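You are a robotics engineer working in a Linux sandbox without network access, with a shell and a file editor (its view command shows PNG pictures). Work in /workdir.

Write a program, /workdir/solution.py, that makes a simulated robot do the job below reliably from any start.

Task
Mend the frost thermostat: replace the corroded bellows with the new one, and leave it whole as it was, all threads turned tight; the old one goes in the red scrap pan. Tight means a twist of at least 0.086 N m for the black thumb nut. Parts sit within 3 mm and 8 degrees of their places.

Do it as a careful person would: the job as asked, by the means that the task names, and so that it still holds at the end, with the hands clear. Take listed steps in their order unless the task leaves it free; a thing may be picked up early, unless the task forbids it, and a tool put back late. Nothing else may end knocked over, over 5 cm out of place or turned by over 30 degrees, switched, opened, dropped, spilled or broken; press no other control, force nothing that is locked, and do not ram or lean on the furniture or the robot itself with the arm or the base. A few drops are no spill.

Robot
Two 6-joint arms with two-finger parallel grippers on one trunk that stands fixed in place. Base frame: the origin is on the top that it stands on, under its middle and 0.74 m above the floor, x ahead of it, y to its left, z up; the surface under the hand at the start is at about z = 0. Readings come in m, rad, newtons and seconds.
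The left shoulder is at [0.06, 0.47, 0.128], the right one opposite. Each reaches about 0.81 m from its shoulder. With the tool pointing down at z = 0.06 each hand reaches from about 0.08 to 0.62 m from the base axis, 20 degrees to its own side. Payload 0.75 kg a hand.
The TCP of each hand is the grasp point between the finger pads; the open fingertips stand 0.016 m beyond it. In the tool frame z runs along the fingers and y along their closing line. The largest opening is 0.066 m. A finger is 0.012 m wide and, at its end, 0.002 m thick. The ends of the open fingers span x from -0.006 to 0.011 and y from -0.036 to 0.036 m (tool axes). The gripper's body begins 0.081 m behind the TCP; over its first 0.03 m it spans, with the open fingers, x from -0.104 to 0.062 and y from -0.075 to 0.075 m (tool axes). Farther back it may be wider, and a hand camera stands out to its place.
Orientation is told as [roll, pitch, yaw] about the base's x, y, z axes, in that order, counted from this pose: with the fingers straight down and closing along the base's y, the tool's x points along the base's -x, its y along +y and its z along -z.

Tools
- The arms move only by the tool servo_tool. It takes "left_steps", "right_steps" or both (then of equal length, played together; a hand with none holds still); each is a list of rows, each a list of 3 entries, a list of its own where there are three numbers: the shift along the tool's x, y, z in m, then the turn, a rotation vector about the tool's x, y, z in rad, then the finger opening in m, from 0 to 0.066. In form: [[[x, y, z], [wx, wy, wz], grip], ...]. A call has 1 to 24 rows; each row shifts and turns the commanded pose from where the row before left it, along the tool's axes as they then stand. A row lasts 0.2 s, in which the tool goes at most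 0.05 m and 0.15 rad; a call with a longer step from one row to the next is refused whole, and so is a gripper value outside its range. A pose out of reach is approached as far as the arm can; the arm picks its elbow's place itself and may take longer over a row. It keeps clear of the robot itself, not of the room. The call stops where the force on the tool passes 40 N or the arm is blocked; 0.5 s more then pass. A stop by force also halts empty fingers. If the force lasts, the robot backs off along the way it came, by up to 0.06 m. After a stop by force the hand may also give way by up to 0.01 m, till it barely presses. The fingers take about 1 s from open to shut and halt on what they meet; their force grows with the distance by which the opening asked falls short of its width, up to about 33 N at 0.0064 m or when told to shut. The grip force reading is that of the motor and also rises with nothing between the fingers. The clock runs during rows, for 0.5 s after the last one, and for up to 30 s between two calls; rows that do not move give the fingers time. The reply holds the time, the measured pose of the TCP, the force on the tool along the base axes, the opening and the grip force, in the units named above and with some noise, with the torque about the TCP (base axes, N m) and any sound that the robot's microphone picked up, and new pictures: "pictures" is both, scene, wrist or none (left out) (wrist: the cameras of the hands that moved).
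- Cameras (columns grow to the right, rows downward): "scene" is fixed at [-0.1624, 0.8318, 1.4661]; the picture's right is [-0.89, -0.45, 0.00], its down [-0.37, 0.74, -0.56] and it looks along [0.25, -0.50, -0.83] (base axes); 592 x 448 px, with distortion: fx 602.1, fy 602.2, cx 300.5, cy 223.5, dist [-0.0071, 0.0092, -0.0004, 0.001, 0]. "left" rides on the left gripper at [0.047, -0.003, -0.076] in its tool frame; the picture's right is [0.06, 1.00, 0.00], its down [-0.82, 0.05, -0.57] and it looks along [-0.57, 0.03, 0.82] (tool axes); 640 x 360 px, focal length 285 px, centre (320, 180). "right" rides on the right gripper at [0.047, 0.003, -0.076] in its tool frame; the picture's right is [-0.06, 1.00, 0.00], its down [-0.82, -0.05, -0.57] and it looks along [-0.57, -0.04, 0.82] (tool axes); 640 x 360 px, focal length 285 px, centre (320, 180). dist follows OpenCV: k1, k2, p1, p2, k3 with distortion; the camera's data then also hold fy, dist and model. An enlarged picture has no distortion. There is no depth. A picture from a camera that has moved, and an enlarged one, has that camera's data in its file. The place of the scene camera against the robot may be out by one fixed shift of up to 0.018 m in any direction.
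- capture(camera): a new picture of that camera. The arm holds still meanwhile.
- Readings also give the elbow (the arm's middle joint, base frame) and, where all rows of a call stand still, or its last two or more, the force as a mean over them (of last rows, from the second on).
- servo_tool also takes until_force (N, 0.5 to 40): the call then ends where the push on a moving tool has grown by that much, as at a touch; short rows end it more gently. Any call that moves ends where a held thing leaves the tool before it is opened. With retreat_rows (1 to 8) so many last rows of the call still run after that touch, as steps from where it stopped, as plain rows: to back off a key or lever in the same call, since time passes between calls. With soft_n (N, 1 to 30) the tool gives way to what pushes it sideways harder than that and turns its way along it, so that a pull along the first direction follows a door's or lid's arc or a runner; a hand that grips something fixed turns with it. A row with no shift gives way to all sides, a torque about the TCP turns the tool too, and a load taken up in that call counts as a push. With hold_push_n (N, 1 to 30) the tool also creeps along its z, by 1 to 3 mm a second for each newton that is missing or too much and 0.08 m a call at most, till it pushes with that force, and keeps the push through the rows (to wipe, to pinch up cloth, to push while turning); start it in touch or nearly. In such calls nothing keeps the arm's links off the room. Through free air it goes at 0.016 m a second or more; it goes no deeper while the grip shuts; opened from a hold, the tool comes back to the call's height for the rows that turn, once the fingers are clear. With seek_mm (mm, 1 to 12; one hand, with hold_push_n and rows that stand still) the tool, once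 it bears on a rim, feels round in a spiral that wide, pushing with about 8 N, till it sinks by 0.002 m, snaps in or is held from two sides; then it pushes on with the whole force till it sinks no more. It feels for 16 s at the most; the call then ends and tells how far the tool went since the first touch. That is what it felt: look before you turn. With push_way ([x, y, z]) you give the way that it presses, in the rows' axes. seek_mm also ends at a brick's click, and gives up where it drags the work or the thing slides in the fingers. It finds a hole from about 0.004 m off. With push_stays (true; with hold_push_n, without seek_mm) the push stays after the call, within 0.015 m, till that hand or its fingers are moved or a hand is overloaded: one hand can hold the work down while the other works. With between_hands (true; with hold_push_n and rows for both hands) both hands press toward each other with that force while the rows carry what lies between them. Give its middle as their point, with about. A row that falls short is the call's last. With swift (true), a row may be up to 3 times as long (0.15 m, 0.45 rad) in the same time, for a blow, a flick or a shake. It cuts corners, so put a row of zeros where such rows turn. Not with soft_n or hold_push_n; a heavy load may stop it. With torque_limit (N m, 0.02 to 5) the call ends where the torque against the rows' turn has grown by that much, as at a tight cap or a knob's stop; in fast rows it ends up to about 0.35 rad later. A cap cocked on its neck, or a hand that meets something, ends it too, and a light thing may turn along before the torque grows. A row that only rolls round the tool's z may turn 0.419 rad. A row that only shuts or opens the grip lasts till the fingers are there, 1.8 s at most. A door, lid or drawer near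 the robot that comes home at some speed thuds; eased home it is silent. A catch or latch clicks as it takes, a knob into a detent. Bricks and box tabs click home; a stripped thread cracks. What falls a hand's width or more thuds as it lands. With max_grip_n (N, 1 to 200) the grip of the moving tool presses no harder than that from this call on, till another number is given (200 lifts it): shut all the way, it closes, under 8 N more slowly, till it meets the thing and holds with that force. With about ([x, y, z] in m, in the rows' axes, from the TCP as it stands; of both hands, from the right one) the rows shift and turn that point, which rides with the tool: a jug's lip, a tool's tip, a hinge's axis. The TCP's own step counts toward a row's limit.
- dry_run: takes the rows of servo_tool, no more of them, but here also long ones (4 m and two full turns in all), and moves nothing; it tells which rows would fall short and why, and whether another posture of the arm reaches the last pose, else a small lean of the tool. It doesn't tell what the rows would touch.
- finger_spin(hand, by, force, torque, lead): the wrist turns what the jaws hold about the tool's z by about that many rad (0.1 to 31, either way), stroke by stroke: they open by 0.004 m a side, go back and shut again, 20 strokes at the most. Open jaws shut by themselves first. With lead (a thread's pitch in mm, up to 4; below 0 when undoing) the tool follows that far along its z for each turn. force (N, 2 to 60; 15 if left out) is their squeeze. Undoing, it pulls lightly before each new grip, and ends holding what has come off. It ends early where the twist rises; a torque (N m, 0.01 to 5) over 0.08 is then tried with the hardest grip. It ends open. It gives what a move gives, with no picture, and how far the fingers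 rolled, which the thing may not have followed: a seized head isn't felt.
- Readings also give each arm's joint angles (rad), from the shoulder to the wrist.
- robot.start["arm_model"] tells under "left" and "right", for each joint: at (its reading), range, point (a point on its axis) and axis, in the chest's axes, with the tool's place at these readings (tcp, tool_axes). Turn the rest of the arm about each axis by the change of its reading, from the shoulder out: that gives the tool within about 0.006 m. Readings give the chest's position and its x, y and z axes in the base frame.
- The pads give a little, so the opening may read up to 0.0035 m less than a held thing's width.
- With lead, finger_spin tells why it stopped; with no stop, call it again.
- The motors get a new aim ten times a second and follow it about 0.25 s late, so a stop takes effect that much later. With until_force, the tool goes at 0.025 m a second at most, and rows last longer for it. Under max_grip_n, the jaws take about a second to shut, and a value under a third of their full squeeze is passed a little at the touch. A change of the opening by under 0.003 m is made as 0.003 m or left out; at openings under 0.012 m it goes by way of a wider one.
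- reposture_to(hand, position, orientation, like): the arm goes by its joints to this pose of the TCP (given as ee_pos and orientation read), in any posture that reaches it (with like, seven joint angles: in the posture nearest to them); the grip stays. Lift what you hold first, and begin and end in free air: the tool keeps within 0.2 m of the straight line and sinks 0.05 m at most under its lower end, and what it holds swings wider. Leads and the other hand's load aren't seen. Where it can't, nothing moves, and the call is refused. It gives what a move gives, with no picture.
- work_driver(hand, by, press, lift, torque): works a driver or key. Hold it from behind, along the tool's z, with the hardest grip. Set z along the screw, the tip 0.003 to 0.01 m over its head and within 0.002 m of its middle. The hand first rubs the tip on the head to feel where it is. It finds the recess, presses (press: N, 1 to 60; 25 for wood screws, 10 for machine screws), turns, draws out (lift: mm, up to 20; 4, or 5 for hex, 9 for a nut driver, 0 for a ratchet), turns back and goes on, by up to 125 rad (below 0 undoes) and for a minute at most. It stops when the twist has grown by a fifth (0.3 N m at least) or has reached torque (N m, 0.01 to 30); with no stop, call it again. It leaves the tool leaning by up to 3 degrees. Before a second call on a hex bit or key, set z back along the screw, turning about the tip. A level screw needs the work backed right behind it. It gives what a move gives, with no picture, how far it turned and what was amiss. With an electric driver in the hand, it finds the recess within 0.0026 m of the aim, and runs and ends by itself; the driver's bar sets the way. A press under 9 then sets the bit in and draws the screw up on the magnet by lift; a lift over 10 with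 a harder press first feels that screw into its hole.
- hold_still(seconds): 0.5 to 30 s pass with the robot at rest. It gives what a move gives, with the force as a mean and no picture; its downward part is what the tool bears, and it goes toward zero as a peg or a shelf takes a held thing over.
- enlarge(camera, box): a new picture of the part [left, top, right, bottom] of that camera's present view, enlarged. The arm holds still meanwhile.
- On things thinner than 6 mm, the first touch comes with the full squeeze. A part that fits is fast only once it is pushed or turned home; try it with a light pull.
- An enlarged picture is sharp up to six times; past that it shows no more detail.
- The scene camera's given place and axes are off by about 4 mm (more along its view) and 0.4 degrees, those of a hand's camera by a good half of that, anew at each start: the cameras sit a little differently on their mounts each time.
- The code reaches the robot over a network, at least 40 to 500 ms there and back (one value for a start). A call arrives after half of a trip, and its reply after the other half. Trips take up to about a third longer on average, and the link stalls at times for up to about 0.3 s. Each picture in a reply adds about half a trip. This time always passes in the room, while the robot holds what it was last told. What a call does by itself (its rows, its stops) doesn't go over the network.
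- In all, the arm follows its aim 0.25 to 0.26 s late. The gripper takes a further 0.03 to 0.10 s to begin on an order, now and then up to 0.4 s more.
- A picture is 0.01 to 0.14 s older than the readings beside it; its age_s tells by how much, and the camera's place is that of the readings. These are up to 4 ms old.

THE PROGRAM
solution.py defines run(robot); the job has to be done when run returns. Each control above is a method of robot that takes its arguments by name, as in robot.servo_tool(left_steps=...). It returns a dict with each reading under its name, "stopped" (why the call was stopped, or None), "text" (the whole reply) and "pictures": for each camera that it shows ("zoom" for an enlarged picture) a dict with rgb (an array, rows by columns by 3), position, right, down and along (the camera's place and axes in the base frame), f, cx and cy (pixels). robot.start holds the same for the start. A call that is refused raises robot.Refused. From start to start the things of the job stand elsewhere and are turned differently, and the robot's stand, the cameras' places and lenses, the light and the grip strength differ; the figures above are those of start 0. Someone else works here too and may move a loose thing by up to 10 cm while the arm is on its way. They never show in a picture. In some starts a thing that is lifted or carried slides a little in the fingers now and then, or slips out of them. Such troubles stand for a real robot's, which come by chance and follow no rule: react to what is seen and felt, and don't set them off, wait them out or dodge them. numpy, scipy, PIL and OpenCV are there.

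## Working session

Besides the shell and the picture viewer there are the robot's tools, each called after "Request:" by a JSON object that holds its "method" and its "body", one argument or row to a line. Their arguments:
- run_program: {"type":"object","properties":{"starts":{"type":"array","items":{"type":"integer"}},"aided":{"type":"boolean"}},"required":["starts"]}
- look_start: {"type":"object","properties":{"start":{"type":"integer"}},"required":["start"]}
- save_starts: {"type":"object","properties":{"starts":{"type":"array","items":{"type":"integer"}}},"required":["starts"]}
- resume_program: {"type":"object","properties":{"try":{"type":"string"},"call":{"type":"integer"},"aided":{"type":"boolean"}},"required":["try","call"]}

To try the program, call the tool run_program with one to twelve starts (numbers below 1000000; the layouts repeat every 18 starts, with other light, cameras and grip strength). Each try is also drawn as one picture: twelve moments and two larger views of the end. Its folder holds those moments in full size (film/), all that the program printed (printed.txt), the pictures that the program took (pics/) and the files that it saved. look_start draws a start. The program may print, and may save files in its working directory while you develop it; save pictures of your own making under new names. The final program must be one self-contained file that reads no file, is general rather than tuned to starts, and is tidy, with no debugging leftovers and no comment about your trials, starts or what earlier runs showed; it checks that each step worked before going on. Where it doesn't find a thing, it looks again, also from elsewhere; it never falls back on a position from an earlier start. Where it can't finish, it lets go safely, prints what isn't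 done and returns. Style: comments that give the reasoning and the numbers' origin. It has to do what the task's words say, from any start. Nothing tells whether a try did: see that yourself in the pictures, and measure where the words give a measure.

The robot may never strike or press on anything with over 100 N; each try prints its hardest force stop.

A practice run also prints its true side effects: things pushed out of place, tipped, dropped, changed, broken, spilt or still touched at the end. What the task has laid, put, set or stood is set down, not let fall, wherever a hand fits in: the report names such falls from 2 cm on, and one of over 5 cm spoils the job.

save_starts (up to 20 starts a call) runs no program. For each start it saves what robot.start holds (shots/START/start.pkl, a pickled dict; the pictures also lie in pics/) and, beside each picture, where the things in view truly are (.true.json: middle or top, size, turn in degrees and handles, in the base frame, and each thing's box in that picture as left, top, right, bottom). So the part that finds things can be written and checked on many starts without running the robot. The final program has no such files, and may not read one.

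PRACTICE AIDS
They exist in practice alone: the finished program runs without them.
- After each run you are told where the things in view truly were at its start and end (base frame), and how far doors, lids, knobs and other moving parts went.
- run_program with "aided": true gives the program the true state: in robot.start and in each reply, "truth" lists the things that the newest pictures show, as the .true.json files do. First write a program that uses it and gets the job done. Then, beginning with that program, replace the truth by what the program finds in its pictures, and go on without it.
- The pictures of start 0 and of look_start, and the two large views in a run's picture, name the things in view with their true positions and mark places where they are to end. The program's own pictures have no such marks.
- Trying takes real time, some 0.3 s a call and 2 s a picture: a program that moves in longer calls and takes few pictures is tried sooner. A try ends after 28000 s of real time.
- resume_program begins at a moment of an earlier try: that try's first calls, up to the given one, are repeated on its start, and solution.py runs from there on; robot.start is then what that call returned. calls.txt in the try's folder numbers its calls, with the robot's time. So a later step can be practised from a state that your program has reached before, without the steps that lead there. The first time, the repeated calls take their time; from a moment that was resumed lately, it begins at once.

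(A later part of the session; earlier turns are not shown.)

```bash
cd /workdir; cat src/30_world.py
```

```text
# ---------------------------------------------------------------- what is where

def spread(sideways, up, tilt, turn):
    """Standard deviations (mm, mm, degrees, degrees) as a covariance of the six errors of a pose."""
    return np.diag(np.array([sideways * MM, sideways * MM, up * MM, tilt * DEG, tilt * DEG, turn * DEG]) ** 2)


def level(T, doubt):
    """Takes a doubt from level axes to the axes of pose T."""
    A = block_diag(T[:3, :3].T, T[:3, :3].T)
    return A @ doubt @ A.T


STANDING, FITTED, RIGID = spread(0, 0.3, 0.15, 0), spread(0.3, 0.3, 0.4, 0.5), spread(0, 0, 0, 0)
# Between flat pads a thing can slide two ways and pivot one way; tool axes, about the pads' middle.
PLAY, PADS = np.diag(np.array([0.5 * MM, 0.12 * MM, 0.5 * MM, 0.25 * DEG, 0.7 * DEG, 0.3 * DEG]) ** 2), shift(2, 0, 11)
# What the models' own faults leave, however many edges are seen. The rims of trays and cards are easily mixed up.
SHARP, ROUGH = spread(0.12, 0.12, 0.15, 0.15), spread(7, 7, 3, 3)

# The hand, in mm along the tool's axes, measured in pictures. A finger widens and thickens from its tip.
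TIP, TIP_X = 17, (-2.2, 8.1)
HAND = np.array([(x, y, -86, 16) for x in (-8, 10) for y in np.linspace(-62, 62, 7)]            # rail
                + [(30, 0, -88, 16), (48, 0, -88, 17)]                                          # camera
                + [(x, y, -124, 30) for x in (-88, -55) for y in (-8, 8)]                       # bracket
                + [(0, 0, z, 38) for z in (-125, -165, -205)]) * MM


def finger(side, opening):
    """Points on the skin of one finger."""
    return np.array([(x, side * (opening / 2 / MM + y), TIP - 72 * part)
                     for part in (0, 0.08, 0.18, 0.3, 0.45, 0.62, 0.8, 1.0, 1.2)
                     for x in np.linspace(TIP_X[0] - 20 * min(part, 1), TIP_X[1] + 25 * min(part, 1), 3)
                     for y in (0, 2 + 20 * part)]) * MM


def spheres(arm, q, opening):
    """The arm at angles q as rows of x, y, z and radius."""
    T, joints, _ = arm.kin.chain(q + arm.offset)
    skin = np.vstack([finger(side, opening) for side in (-1, 1)])
    links = np.vstack([np.linspace(joints[1], joints[2], 6), np.linspace(joints[2], joints[4], 7)[1:]])
    return np.vstack([np.c_[apply(T, skin), np.zeros(len(skin))], np.c_[apply(T, HAND[:, :3]), HAND[:, 3]],
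                      np.c_[links, [0.06] + [0.045] * 4 + [0.06] + [0.045] * 6]])


def apart(balls, others):
    """The least gap between two arms' spheres, less a margin; the fingers are better known than the rest."""
    radii = balls[:, 3:] + others[:, 3]
    return (cdist(balls[:, :3], others[:, :3]) - radii - np.where(radii > 0, 12, 5) * MM).min()


Fit = namedtuple("Fit", "twist errors learnt detail share")
Guess = namedtuple("Guess", "bonus T doubt picture share", defaults=(0.0,))


class Thing:
    """Something that stands on the table or rides on its parent, which is another thing or an arm."""

    def __init__(self, name, solids=(), grips=(), margin=0.0, clear=0, is_round=False, look_alike=360, home=None, topples=()):
        self.name, self.solids, self.margin, self.is_round = name, solids, margin * MM, is_round
        self.grips, self.grip = grips, grips[0] if grips else None
        self.parent, self.local, self.loose = None, None, True
        self.clear, self.look_alike, self.home = clear, look_alike, home
        if solids:
            self.skin = np.vstack([solid.outline(np.array([0, 0, 9.0]), 8 * MM)[:, :3] for solid in solids])
            self.size, self.extent = np.ptp(self.skin[:, :2], axis=0).max(), np.linalg.norm(self.skin, axis=1).max()
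            self.rests = [np.eye(4)] + [self.resting(rot(np.array(turn) * DEG)) for turn in topples]

    def resting(self, R):
        """Its pose when it is turned by R and rests on the origin."""
        skin = self.skin @ R.T
        return pose(R, -np.r_[(skin.min(0) + skin.max(0))[:2] / 2, skin[:, 2].min()])

    @property
    def T(self):
        return self.local if self.parent is None else self.parent.T @ self.local

    @property
    def root(self):
        """The thing or arm that carries it all."""
        return self if self.parent is None else getattr(self.parent, "root", self.parent)

    def correct(self, error):
        if self.local is not None:
            self.local = twisted(self.local, error)


class World:
    """Keeps the poses of arms, cameras and things in one Kalman filter.

    The hands' readings are some degrees off, so what counts is a thing's pose against the hand, and
    each picture corrects both.
    """

    def __init__(self, robot, things):
        start = robot.start
        self.robot, self.all_things = robot, things
        self.landmark = things[0]        # the parts have their homes on it, and its many edges help any picture that shows it
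        self.arms = [Arm(robot, name, start, start["arm_model"][name]) for name in ("left", "right")]
        self.scene = Thing("scene")
        for arm, other in zip(self.arms, self.arms[::-1]):
            arm.other, arm.camera = other, Thing(arm.name)
        self.nodes = self.arms + [arm.camera for arm in self.arms] + [self.scene] + things
        self.P = np.zeros((6 * len(self.nodes),) * 2)
        # The doubts of cameras and joints follow what the robot's description says of their errors.
        self.put(self.scene, None, Picture(start["pictures"]["scene"]).told, spread(10, 10, 0.4, 0.4))
        for arm in self.arms:
            self.put(arm.camera, arm, inv(arm.T) @ Picture(start["pictures"][arm.name]).told, spread(2, 3.5, 0.25, 0.25))
            self.loosen(arm, np.diag(np.array([0.6, 0.6, 0.6, 1.8, 1.8, 1.8]) * DEG) ** 2)

    @property
    def things(self):
        return [thing for thing in self.all_things if thing.root in self.arms or thing.root.local is not None]

    def family(self, thing):
        return [thing] + [member for child in self.all_things if child.parent is thing for member in self.family(child)]

    def slot(self, node):
        return slice(6 * self.nodes.index(node), 6 * self.nodes.index(node) + 6)

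    def loosen(self, node, doubt):
        self.P[self.slot(node), self.slot(node)] += doubt

    def put(self, thing, parent, local, doubt):
        thing.parent, thing.local = parent, local
        self.P[self.slot(thing)] = self.P[:, self.slot(thing)] = 0
        self.loosen(thing, doubt)

    def slope(self, node):
        """How the errors of all poses and joints add up to a twist of this node along its own axes."""
        slope = np.zeros((6, len(self.P)))
        if node in self.arms:
            T, J = node.kin.jacobian(node.q + node.offset)
            slope[:, self.slot(node)] = block_diag(T[:3, :3].T, T[:3, :3].T) @ J
            return slope
        slope[:, self.slot(node)] = np.eye(6)
        return slope if node.parent is None else slope + adjoint(inv(node.local)) @ self.slope(node.parent)

    def picture(self, camera, zoom_on=None):
        """A new picture with the arms masked out; enlarged on the given points, if any."""
        C, arm = inv(camera.T), camera.parent
        if zoom_on is None:
            picture = Picture(self.robot.capture(camera=camera.name)["pictures"][camera.name])
        else:
            whole = Picture(self.robot.start["pictures"][camera.name])
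            at = whole.pixels(apply(C, zoom_on))
            half = whole.size / 2 * np.clip(((np.ptp(at, axis=0) + 40) / whole.size).max(), 0.3, 0.99)
            middle = np.clip((at.min(0) + at.max(0)) / 2, half, whole.size - half)
            window = [int(edge) for edge in np.r_[middle - half, middle + half]]
            picture = Picture(self.robot.enlarge(camera=camera.name, box=window)["pictures"]["zoom"])
        picture.camera = camera
        for other in self.arms:
            hulls = [apply(other.T, finger(side, other.width)[:, None] + CUBE * [2.5, 1.5, 2] * MM).reshape(-1, 3) for side in (-1, 1)]
            if other is not arm:
                hulls += [ball[:3] + CUBE * (0.8 * ball[3] + 5 * MM) for ball in spheres(other, other.q, other.width) if ball[3]]
            for hull in hulls:
                if apply(C, hull)[:, 2].min() > 0:
                    picture.hide(apply(C, hull))
        if arm:
            # The gears give with posture and load, so the joints' offsets wander as the arm moves.
            turned = np.abs(arm.q - arm.seen_at)
            wander = 0.02 + 0.06 * min(norm(turned[:5]), 1) + 0.08 * np.minimum(10 * turned, 1) * [0.3, 0.3, 0.3, 1, 1, 1.5]
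            self.loosen(arm, np.diag(wander * DEG) ** 2)
            arm.seen_at = arm.q
        return picture

    def fit(self, picture, group, unseen=0.3):
        """Fit a group of things to the picture, and work out what that would tell of all poses."""
        C, others = picture.camera.T, [thing for thing in self.things if thing not in group]
        G = np.vstack([self.slope(thing) - adjoint(inv(thing.T) @ C) @ self.slope(picture.camera) for thing in group])
        # Distance is judged by size, and sizes are known to some thousandths.
        depth = np.concatenate([np.r_[0.004 * (inv(thing.T) @ C)[:3, 3], 0, 0, 0] for thing in group])
        gain = self.P @ G.T
        doubt = G @ gain + np.outer(depth, depth) + block_diag(*[ROUGH if thing.margin else SHARP for thing in group])
        shapes = [(lit(thing.solids, thing.T), inv(C) @ thing.T) for thing in group + others]
        twist, information, detail, share = track(picture, shapes, len(group), doubt, unseen)
        learnt = gain @ np.linalg.solve(np.eye(len(doubt)) + information @ doubt, information) @ gain.T
        return Fit(twist, gain @ np.linalg.solve(doubt, twist), learnt, detail, share)

    def observe(self, picture, group, need=0.6, unseen=0.3):
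        """Learn from the picture if it agrees well enough with a group of things. Tells if it does."""
        for again in (True, False):
            fit = self.fit(picture, group, unseen)
            self.share = fit.share  # DEV
            if fit.share < need:
                return False
            for node in self.nodes:
                node.correct(fit.errors[self.slot(node)])
            # A large correction is only roughly linear: fit once more from there.
            if not again or norm(fit.twist[:3]) < 4 * MM and norm(fit.twist[3:6]) < 2 * DEG:
                self.P -= (fit.learnt + fit.learnt.T) / 2
                return True

    def ground(self, thing):
        """The shapes on which a part may come to lie."""
        return [(other.solids, other.T) for other in self.things if thing.home is not None and other is not thing and other.root not in self.arms]

    def candidates(self, thing, pictures, centre, radius, rest=np.eye(4), allowed=lambda places: True):
        """The spots where the colours of these pictures together would have a thing lie in this resting pose, as (fit, spot)."""
        family = self.family(thing)
        shapes = [(lit(member.solids, rest), rest @ self.within(thing, member)) for member in family]
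        size = np.ptp(np.vstack([apply(T, member.skin) for member, (_, T) in zip(family, shapes)])[:, :2], axis=0).max()
        turns = 24 if not thing.is_round else 1 if abs(rest[2, 2]) > 0.99 else 12
        return vote([(picture, picture.camera.T) for picture in pictures], shapes, size, centre, radius, self.ground(thing), turns, allowed)

    def within(self, thing, member):
        return np.eye(4) if member is thing else self.within(thing, member.parent) @ member.local

    def guesses(self, thing, picture, centre, radius, fallen, last):
        """Poses that a thing may have in a picture, with a bonus for the likely ones."""
        for twin in self.things:
            if twin.solids is thing.solids and twin is not thing:
                picture.hide(apply(inv(picture.camera.T) @ twin.T, 1.2 * twin.skin))
        if fallen:
            yield Guess(0.1, last, level(last, STANDING + spread(4, 0, 0, 4)), picture)
        if fallen and thing.home is not None:
            home = self.landmark.T @ thing.home
            yield Guess(0.1, raised(home, 2), spread(2, 4, 3, 3), picture)
            # A part that has missed its place may lie aslant on it.
            for T in self.leaning(thing, home, np.eye(4)) if norm((last - home)[:2, 3]) < 20 * MM else ():
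                yield Guess(-0.02, T, level(T, spread(4, 3, 9, 9)), picture)
        for rest in thing.rests if fallen else thing.rests[:1]:
            lying = abs(rest[2, 2]) < 0.99
            slack = (0.05 + 0.07 * lying * thing.is_round) * thing.size / MM
            for order, (fit, spot) in enumerate(self.candidates(thing, [picture], centre, radius, rest)):
                doubt = level(rest, STANDING + spread(slack, min(0.4 * spot[2, 3] / MM, 3), 0, 4 + 5 * lying))
                # Colours tell little of which way round a thing stands; its edges do.
                for turn in range(0, 360, 30 if lying and thing.is_round else thing.look_alike) if fit > 0.4 - 0.1 * fallen else ():
                    T = spot @ flat(0, 0, turn * DEG) @ rest
                    # Where they do not either, it is likeliest to have turned least.
                    yield Guess(0.2 * fit + (0.01 * np.cos(yaw_of(inv(last) @ T)) if fallen else 0), T, doubt, picture)
                if fallen and fit > 0.3 and order < 2:
                    for T in self.leaning(thing, spot, rest):
                        yield Guess(0.2 * fit - 0.08 - 2 * T[2, 3], T, level(T, spread(0.1 * thing.size / MM, 3, 9, 9)), picture)

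    def leaning(self, thing, spot, rest):
        """Tilted poses near a spot in which a part would rest against something."""
        ground = self.ground(thing)
        for bearing in np.arange(8) * np.pi / 4 if ground else ():
            for tilt in (17, 40):
                T = spot @ thing.resting(rot(tilt * DEG * rot([0, 0, bearing])[:, 0]) @ rest[:3, :3])
                skin = apply(T, thing.skin)
                # Where the colours put it is rough, so it may lie on the table as well as on what is under that place.
                for height in {0.0, round(float((surface(ground, skin[:, :2])[0].clip(0) - skin[:, 2]).max() + spot[2, 3]), 2)}:
                    lift = shift(z=(height - spot[2, 3]) / MM)
                    if -8 * MM < min(solid.distance(apply(inv(S) @ lift, skin)).min() for solids, S in ground for solid in solids) < 6 * MM:
                        yield lift @ T

    def rank(self, thing, guesses, detail):
        """Fit a thing from each guess, and keep the best few unlike results. The faint edges count with the weight `detail`."""
        fits, best, marks = [], [], thing.size * np.vstack([np.zeros(3), np.eye(3)[2 * thing.is_round:]])
        for guess in guesses:
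            self.put(thing, None, guess.T, guess.doubt)
            fit = self.fit(guess.picture, self.family(thing))
            fits.append((fit.share + detail * fit.detail + guess.bonus,
                         guess._replace(T=twisted(guess.T, fit.errors[self.slot(thing)]), share=fit.share)))
        for _, guess in sorted(fits, key=lambda fit: -fit[0]):
            if len(best) < 8 and all(np.abs(apply(guess.T, marks) - apply(other.T, marks)).max() > 0.15 * thing.size for other in best):
                best.append(guess)
        print("     rank", thing.name, " | ".join("%.2f %.2f b%.2f t%.0f %s" % (s, g.share, g.bonus, tilt_of(g.T) / DEG, F(g.T[:3, 3] / MM, 0)) for s, g in sorted(fits, key=lambda entry: -entry[0]) if any(g is b for b in best[:3])), len(fits)) if best and best[0].share > 0.5 else 0  # DEV
        return best

    def locate(self, thing, pictures, centre, radius, fallen=False, enlarge=False):
        """Search the pictures for a thing within radius of centre. An enlarged picture can bear out a weak find."""
        before, last = (thing.parent, thing.local, STANDING), thing.T
        guesses = self.rank(thing, [guess for picture in pictures for guess in self.guesses(thing, picture, centre, radius, fallen, last)], 0.1)
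        guesses = self.rank(thing, guesses, 0.1)
        if enlarge and guesses and guesses[0].share > 0.47:
            close = self.picture(guesses[0].picture.camera, apply(guesses[0].T, thing.skin))
            rivals = [guess for guess in guesses if guess.share > 0.4 and norm((guess.T - guesses[0].T)[:3, 3]) < thing.size]
            guesses = self.rank(thing, [guess._replace(picture=close) for guess in rivals], 0.6)
        if guesses and guesses[0].share > (0.68 if enlarge else 0.72):
            # The picture is to tell where the thing is, and not where the camera is.
            _, T, doubt, picture, _ = guesses[0]
            self.put(thing, None, T, doubt + level(T, spread(2 if enlarge else 25, 0, 0, 2 if enlarge else 4)))
            if self.observe(picture, self.family(thing)):
                return True
        self.put(thing, *before)
        return False
```

```bash
cd /workdir; cat src/50_skills.py
```

```text
# ---------------------------------------------------------------- looking, taking and putting

LEAN = 40 * DEG          # a hand that leans further than this when it puts something down comes too near the table


class Worker(Planner):
    def __init__(self, robot, things):
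        super().__init__(robot, things)
        self.lost, self.tries = [], 0

    def load(self, arm):
        return next((thing for thing in self.all_things if thing.parent is arm), None)

    def stand(self, thing, doubt, height=0.0):
        """Take a thing to stand upright under where it was last known."""
        self.put(thing, None, flat(*thing.T[:2, 3], yaw_of(thing.T), height), STANDING + doubt)

    def miss(self, thing):
        """Note that a thing has to be searched for. Returns the trouble to raise."""
        self.lost += [thing] * (thing not in self.lost)
        return Trouble("the %s is not where it was" % thing.name)

    def check_hold(self, arm):
        thing = self.load(arm)
        if thing and arm.width < arm.hold.width - 4 * MM:
            self.stand(thing, spread(20, 0, 0, 20))
            raise self.miss(thing)

    def travel(self, arm, angles, opening=None):
        if angles is None:
            raise Trouble("the %s arm cannot reach that far" % arm.name)
        opening = arm.opening if opening is None else opening
        if self.gaps(arm, [arm.q], opening).min() > 0:       # or else the fingers would strike something, and must wait
            arm.opening = opening
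        for again in range(3):
            if arm.astray:
                arm.resync()
            arm.stride(*self.route(arm, angles), speed=0.12 if self.load(arm) else 0.2, dwell=2)
            self.check_hold(arm)
            # Friction and weight do not explain this much lag or ease.
            arm.astray |= np.abs(arm.q - angles).max() > 3 * DEG or not again and np.abs(arm.ease - SAG).max() > 1.45 * DEG
            if not arm.astray:
                arm.opening = opening
                return
        raise Trouble("the %s arm is held up on its way" % arm.name)

    def retire(self, arm):
        if arm.opening > 0 and np.abs(arm.q - arm.rest).max() > 4 * DEG:
            self.travel(arm, arm.rest)

    def rise(self, arm, mm, speed=0.03):
        start = arm.T
        arm.stride(*[arm.angles_for(raised(start, part)) for part in np.linspace(0, mm, 2 + int(abs(mm) / 25))[1:]], speed=speed, dwell=2)
        self.check_hold(arm)

    # ---- looking

    def play_of(self, thing):
        A = adjoint(inv(thing.local) @ PADS)
        return A @ PLAY @ A.T

    def look(self, arm, thing):
        """Look at a thing with all that it is part of, and at what the hand holds."""
        picture, root, load = self.picture(arm.camera), thing.root, self.load(arm)
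        for other in self.things:
            if other.parent is None and other.loose:
                self.loosen(other, level(other.T, spread(0.3, 0, 0, 0.3)))
        if load:
            self.loosen(load, 0.2 * self.play_of(load))
            self.confirm(picture, load, 40 * self.play_of(load), 0.5)
        if root is not self.landmark:
            self.observe(picture, self.family(self.landmark), 0.65)
        if root is not arm and not self.confirm(picture, root, level(root.T, spread(6, 0, 0, 5))):
            raise self.miss(root)
        return picture

    def confirm(self, picture, thing, slack, need=0.6):
        """Does the picture fit with the thing being where it was thought to be, or within slack of that?"""
        if self.observe(picture, self.family(thing), unseen=0.8):
            return True
        self.loosen(thing, slack)
        # A jolt may have cocked the loose parts on it.
        return (self.observe(picture, self.family(thing), need, unseen=0.8)
                or thing is self.landmark and self.observe(picture, [thing], 0.75))

    def bring_camera(self, point, distance):
        """Move the empty hand that can do so best to where it sees a point. Returns that arm, if there is one."""
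        views = [(cost, arm, T) for arm in self.arms if arm.opening > 0 for cost, T in self.viewpoints(arm, point, distance)[:2]]
        for _, arm, T in sorted(views, key=lambda view: view[0]):
            with suppress(Trouble):
                self.retire(arm.other)
                self.travel(arm, arm.reach(T), OPEN)
                return arm
        return None

    def search(self, thing, centre, radii, fallen=False):
        """Look for a thing from where the cameras are and then from other places, in ever wider circles."""
        def cameras(radius):
            yield min((arm.camera for arm in self.arms), key=lambda camera: norm(camera.T[:2, 3] - centre))
            for ring in (0, 0.6 * radius):
                for bearing in np.arange(0, 2 * np.pi, np.pi / 3) if ring else (0,):
                    arm = self.bring_camera(np.r_[centre + ring * np.array([np.cos(bearing), np.sin(bearing)]), 0], 0.26)
                    if arm:
                        yield arm.camera
                yield self.scene
        return any(self.locate(thing, [self.picture(camera)], centre, radius, fallen, enlarge=True)
                   for radius in radii for camera in cameras(radius))

    def find_again(self, thing):
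        """What was moved by someone else lies within 10 cm; what has fallen may have rolled further."""
        return self.search(thing, thing.T[:2, 3], (0.14, 0.3), fallen=True)

    def review(self):
        """See whether each loose thing is still where it was."""
        for thing in self.things:
            arm = thing.parent is None and thing.loose and thing.margin < 5 * MM and self.bring_camera(thing.T[:3, 3], 0.24)
            if arm and not self.confirm(self.picture(arm.camera), thing, level(thing.T, spread(6, 0, 0, 5))):
                self.miss(thing)

    # ---- taking

    def hover(self, arm, thing, G, grip):
        """Bring the open hand over the place where it will hold a thing."""
        self.retire(arm.other)
        for _ in range(4):
            self.travel(arm, arm.reach(raised(thing.T @ G, grip.rise)), grip.opening)
            self.look(arm, thing)
            off = gap(arm.T, raised(thing.T @ G, grip.rise))
            print("   hover", off[:3] / MM, off[3:] / DEG, arm.ease / DEG)  # DEV
            if norm(off[:3]) < 6 * MM and norm(off[3:]) < 3 * DEG:
                return

    def reach_round(self, arm, thing, G, grip):
        self.hover(arm, thing, G, grip)
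        arm.settle(raised(thing.T @ G, grip.rise), 1.2, 2)
        arm.stride(*[arm.angles_for(raised(thing.T @ G, mm)) for mm in (grip.rise / 2, 2)], speed=0.04)
        arm.settle(thing.T @ G, 0.8, 3, free=False)

    def shut_on(self, arm, thing, grip):
        arm.hold = grip
        arm.grip(0, max_grip_n=grip.force)
        self.loosen(thing.root, spread(0.7, 0, 0, 1))
        print("   shut", thing.name, "%.4f" % arm.width)  # DEV
        if abs(arm.width - grip.width) > 3 * MM:
            trouble = self.miss(thing.root)
            raise self.miss(thing) if thing.is_round and arm.width < 8 * MM else trouble     # a small part may have fallen off

    def leave(self, arm):
        """Stop pressing, open the hand, and draw it up and off unless the other one is in the way."""
        arm.push([0, 0, -2])
        arm.opening = arm.hold.opening
        if arm.hold.centre:      # a finger may lie under the part, and would tip it over again
            arm.stride(arm.angles_for(arm.T @ shift(z=-20)), speed=0.03)
        if self.gaps(arm, [arm.angles_for(raised(arm.T, arm.hold.rise))], arm.opening)[1] > -8 * MM:
            self.rise(arm, arm.hold.rise, 0.06)
        else:
            arm.push([0, 0, 0])

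    def take(self, arm, thing):
        """From now on the thing rides with the hand; the fingers have centred it and set it square between them."""
        held = inv(arm.T) @ thing.T
        closing = held[1, :3]
        square = closing * [1, 1, 0] / norm(closing[:2]) if thing.is_round and not arm.hold.centre else np.round(closing)
        held[:3, :3], held[1, 3] = held[:3, :3] @ rot(np.cross(square, closing)), -square[2] * arm.hold.centre
        self.put(thing, arm, held, RIGID)
        self.lost = [other for other in self.lost if other is not thing]
        self.loosen(thing, 2 * self.play_of(thing))

    def choose_hold(self, thing, grip, goals=()):
        """The arm and the hand's pose that suit a thing best where it is, and one of the goals too if that can be."""
        ways = self.holds(thing, grip)
        best = (np.inf, *ways[0][1:]) if ways else (np.inf, None, None)
        for cost, arm, G in ways if goals else ():
            if cost < best[0] - 0.3:
                best = min(best, (cost + self.best_goal(arm, grip, G, goals)[0], arm, G), key=lambda way: way[0])
        return best[1:]

    def grasp(self, thing, goals=()):
        for grip in () if thing in self.lost else thing.grips + [grip.narrow for grip in thing.grips]:
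            arm, G = self.choose_hold(thing, grip, goals)
            if arm:
                self.reach_round(arm, thing, G, grip)
                self.shut_on(arm, thing, grip)
                return arm
        self.miss(thing)
        raise Hidden("no hand can get at the %s" % thing.name)

    def pick(self, thing, goals=()):
        arm = self.grasp(thing, goals)
        height = thing.clear if thing.T[2, 3] > 8 * MM else 15
        self.take(arm, thing)
        self.rise(arm, height)

    def fetch(self, thing, goals):
        """Get a thing into a hand that can take it to one of the goals. Returns that arm and that goal."""
        for _ in range(5):
            if thing.parent not in self.arms:
                self.pick(thing, goals)
            arm = thing.parent
            cost, goal = self.best_goal(arm, arm.hold, inv(thing.local), goals)
            if cost < np.inf and arm.hold is thing.grip:
                return arm, goal
            self.park(arm, goal[:2, 3])      # for the other hand, or for a proper hold
        raise Trouble("no hand can take the %s to its place" % thing.name)

    # ---- putting down

    def set_down(self, arm, goal, floor=0.0):
        """Stand the held thing on the table or in a tray. The hand aims a little too low; the soft joints give."""
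        thing = self.load(arm)
        G = inv(thing.local)
        self.travel(arm, arm.reach(raised(goal @ G, 18)))
        self.look(arm, thing)
        goal = goal @ flat(0, 0, yaw_of(G @ thing.local) * thing.is_round)       # if that has turned in the hand, the hand need not
        arm.stride(*[arm.angles_for(raised(goal @ inv(thing.local), mm)) for mm in (6, -5)], speed=0.025, free=False)
        self.check_hold(arm)
        print("     lower ->", (inv(goal) @ thing.T)[:3, 3] / MM, rotvec((inv(goal) @ thing.T)[:3, :3]) / DEG, "F", arm.force)  # DEV
        if (thing.T - goal)[2, 3] > 6 * MM and self.tries < 2:
            self.rise(arm, 15)
            raise Trouble("something is in the way of the %s" % thing.name)
        if tilt_of(goal) < 80 * DEG:
            self.stand(thing, spread(2, 1, 0, 2), floor)
        else:
            self.put(thing, None, thing.T, STANDING)
        self.leave(arm)
        if tilt_of(goal) < 5 * DEG:
            self.look(arm, thing)
        elif not self.find_again(thing):
            raise self.miss(thing)

    def turns(self, thing, goal, step=30):
        return [goal @ flat(0, 0, turn * DEG) for turn in range(0, 360, step if thing.is_round else 360)]

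    def parking(self, arm, thing, near):
        """A free spot close by where this hand can put the thing down.

        What was picked up lying is put down as upright as the hand allows, and then rights itself. If it leans too
        far for that, it would tumble back: it is laid on its side instead, to be taken anew.
        """
        G = inv(thing.local)
        pointing = -G[:3, 2]
        axis, tilt = np.cross(pointing, [0, 0, 1]), np.arccos(np.clip(pointing[2], -1, 1))
        lean = tilt - LEAN if tilt - LEAN < 70 * DEG else max(tilt - LEAN, tilt_of(thing.rests[1]))
        rest = thing.resting(rot(axis / norm(axis) * lean)) if lean > 9 * DEG else np.eye(4)
        tips = apply(rest @ G, np.vstack([finger(side, arm.hold.opening) for side in (-1, 1)]))
        rest = raised(rest, max(1 - tips[:, 2].min() / MM, 0))
        for room in (30 * MM, 12 * MM):
            best = (np.inf, None)
            for spot in self.free_spots(thing, near, room):
                distance = norm(spot[:2, 3] - near) / 0.04
                if distance > best[0] - 0.3 - 3 * bool(arm.hold.centre):
                    break
                if norm(arm.kin.to_wrist(raised(spot @ rest @ G, arm.hold.rise))) < STRETCH + 0.15 * thing.is_round * np.sin(min(tilt, LEAN)):
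                    cost, goal = self.best_goal(arm, arm.hold, G, [T @ rest for T in self.turns(thing, spot, 90)])
                    if cost + distance < best[0] and (arm.hold is thing.grip or self.can_take(arm, thing.grip, spot)):
                        best = cost + distance, goal
            if best[0] < np.inf:
                return best[1]
        raise Trouble("there is no room to put down the %s" % thing.name)

    def park(self, arm, near):
        self.set_down(arm, self.parking(arm, self.load(arm), near))

    # ---- when something goes wrong

    def attempt(self, step):
        """Do a step. Each one goes on from whatever state it finds, so after trouble it is simply begun again."""
        troubles = []
        while len(troubles) < 8 and sum(isinstance(trouble, Hidden) for trouble in troubles) < 2:
            self.tries = len(troubles)
            try:
                if troubles:
                    self.recover()
                return step()
            except (Trouble, self.robot.Refused, ValueError) as trouble:
                print("   TROUBLE", trouble if isinstance(trouble, Trouble) else traceback.format_exc())  # DEV
                troubles.append(trouble if isinstance(trouble, Trouble) else Trouble(trouble))
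        raise troubles[-1]

    def let_go(self):
        """Find out what the hands still hold, and open those that carry nothing."""
        reply = self.robot.hold_still(seconds=1.5)      # for fingers to shut and for what fell to come to rest
        for arm in self.arms:
            arm.read(reply)
            with suppress(Trouble):
                self.check_hold(arm)
        for arm in sorted(self.arms, key=lambda arm: -arm.T[2, 3]):
            if arm.opening == 0 and not self.load(arm):
                self.leave(arm)
                if arm.other.opening == 0 and not self.load(arm.other):
                    self.retire(arm)

    def recover(self):
        self.let_go()
        if self.tries > 1 and not self.lost:
            self.review()
        self.lost = [thing for thing in self.lost if not self.find_again(thing)]

    def stand_down(self):
        """Put down whatever is held and take the hands out of the way."""
        if any(arm.opening == 0 for arm in self.arms):
            self.let_go()
        for arm in self.arms:
            if self.load(arm):
                self.park(arm, arm.T[:2, 3])
        for arm in sorted(self.arms, key=lambda arm: -arm.T[2, 3]):
            self.retire(arm)
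```

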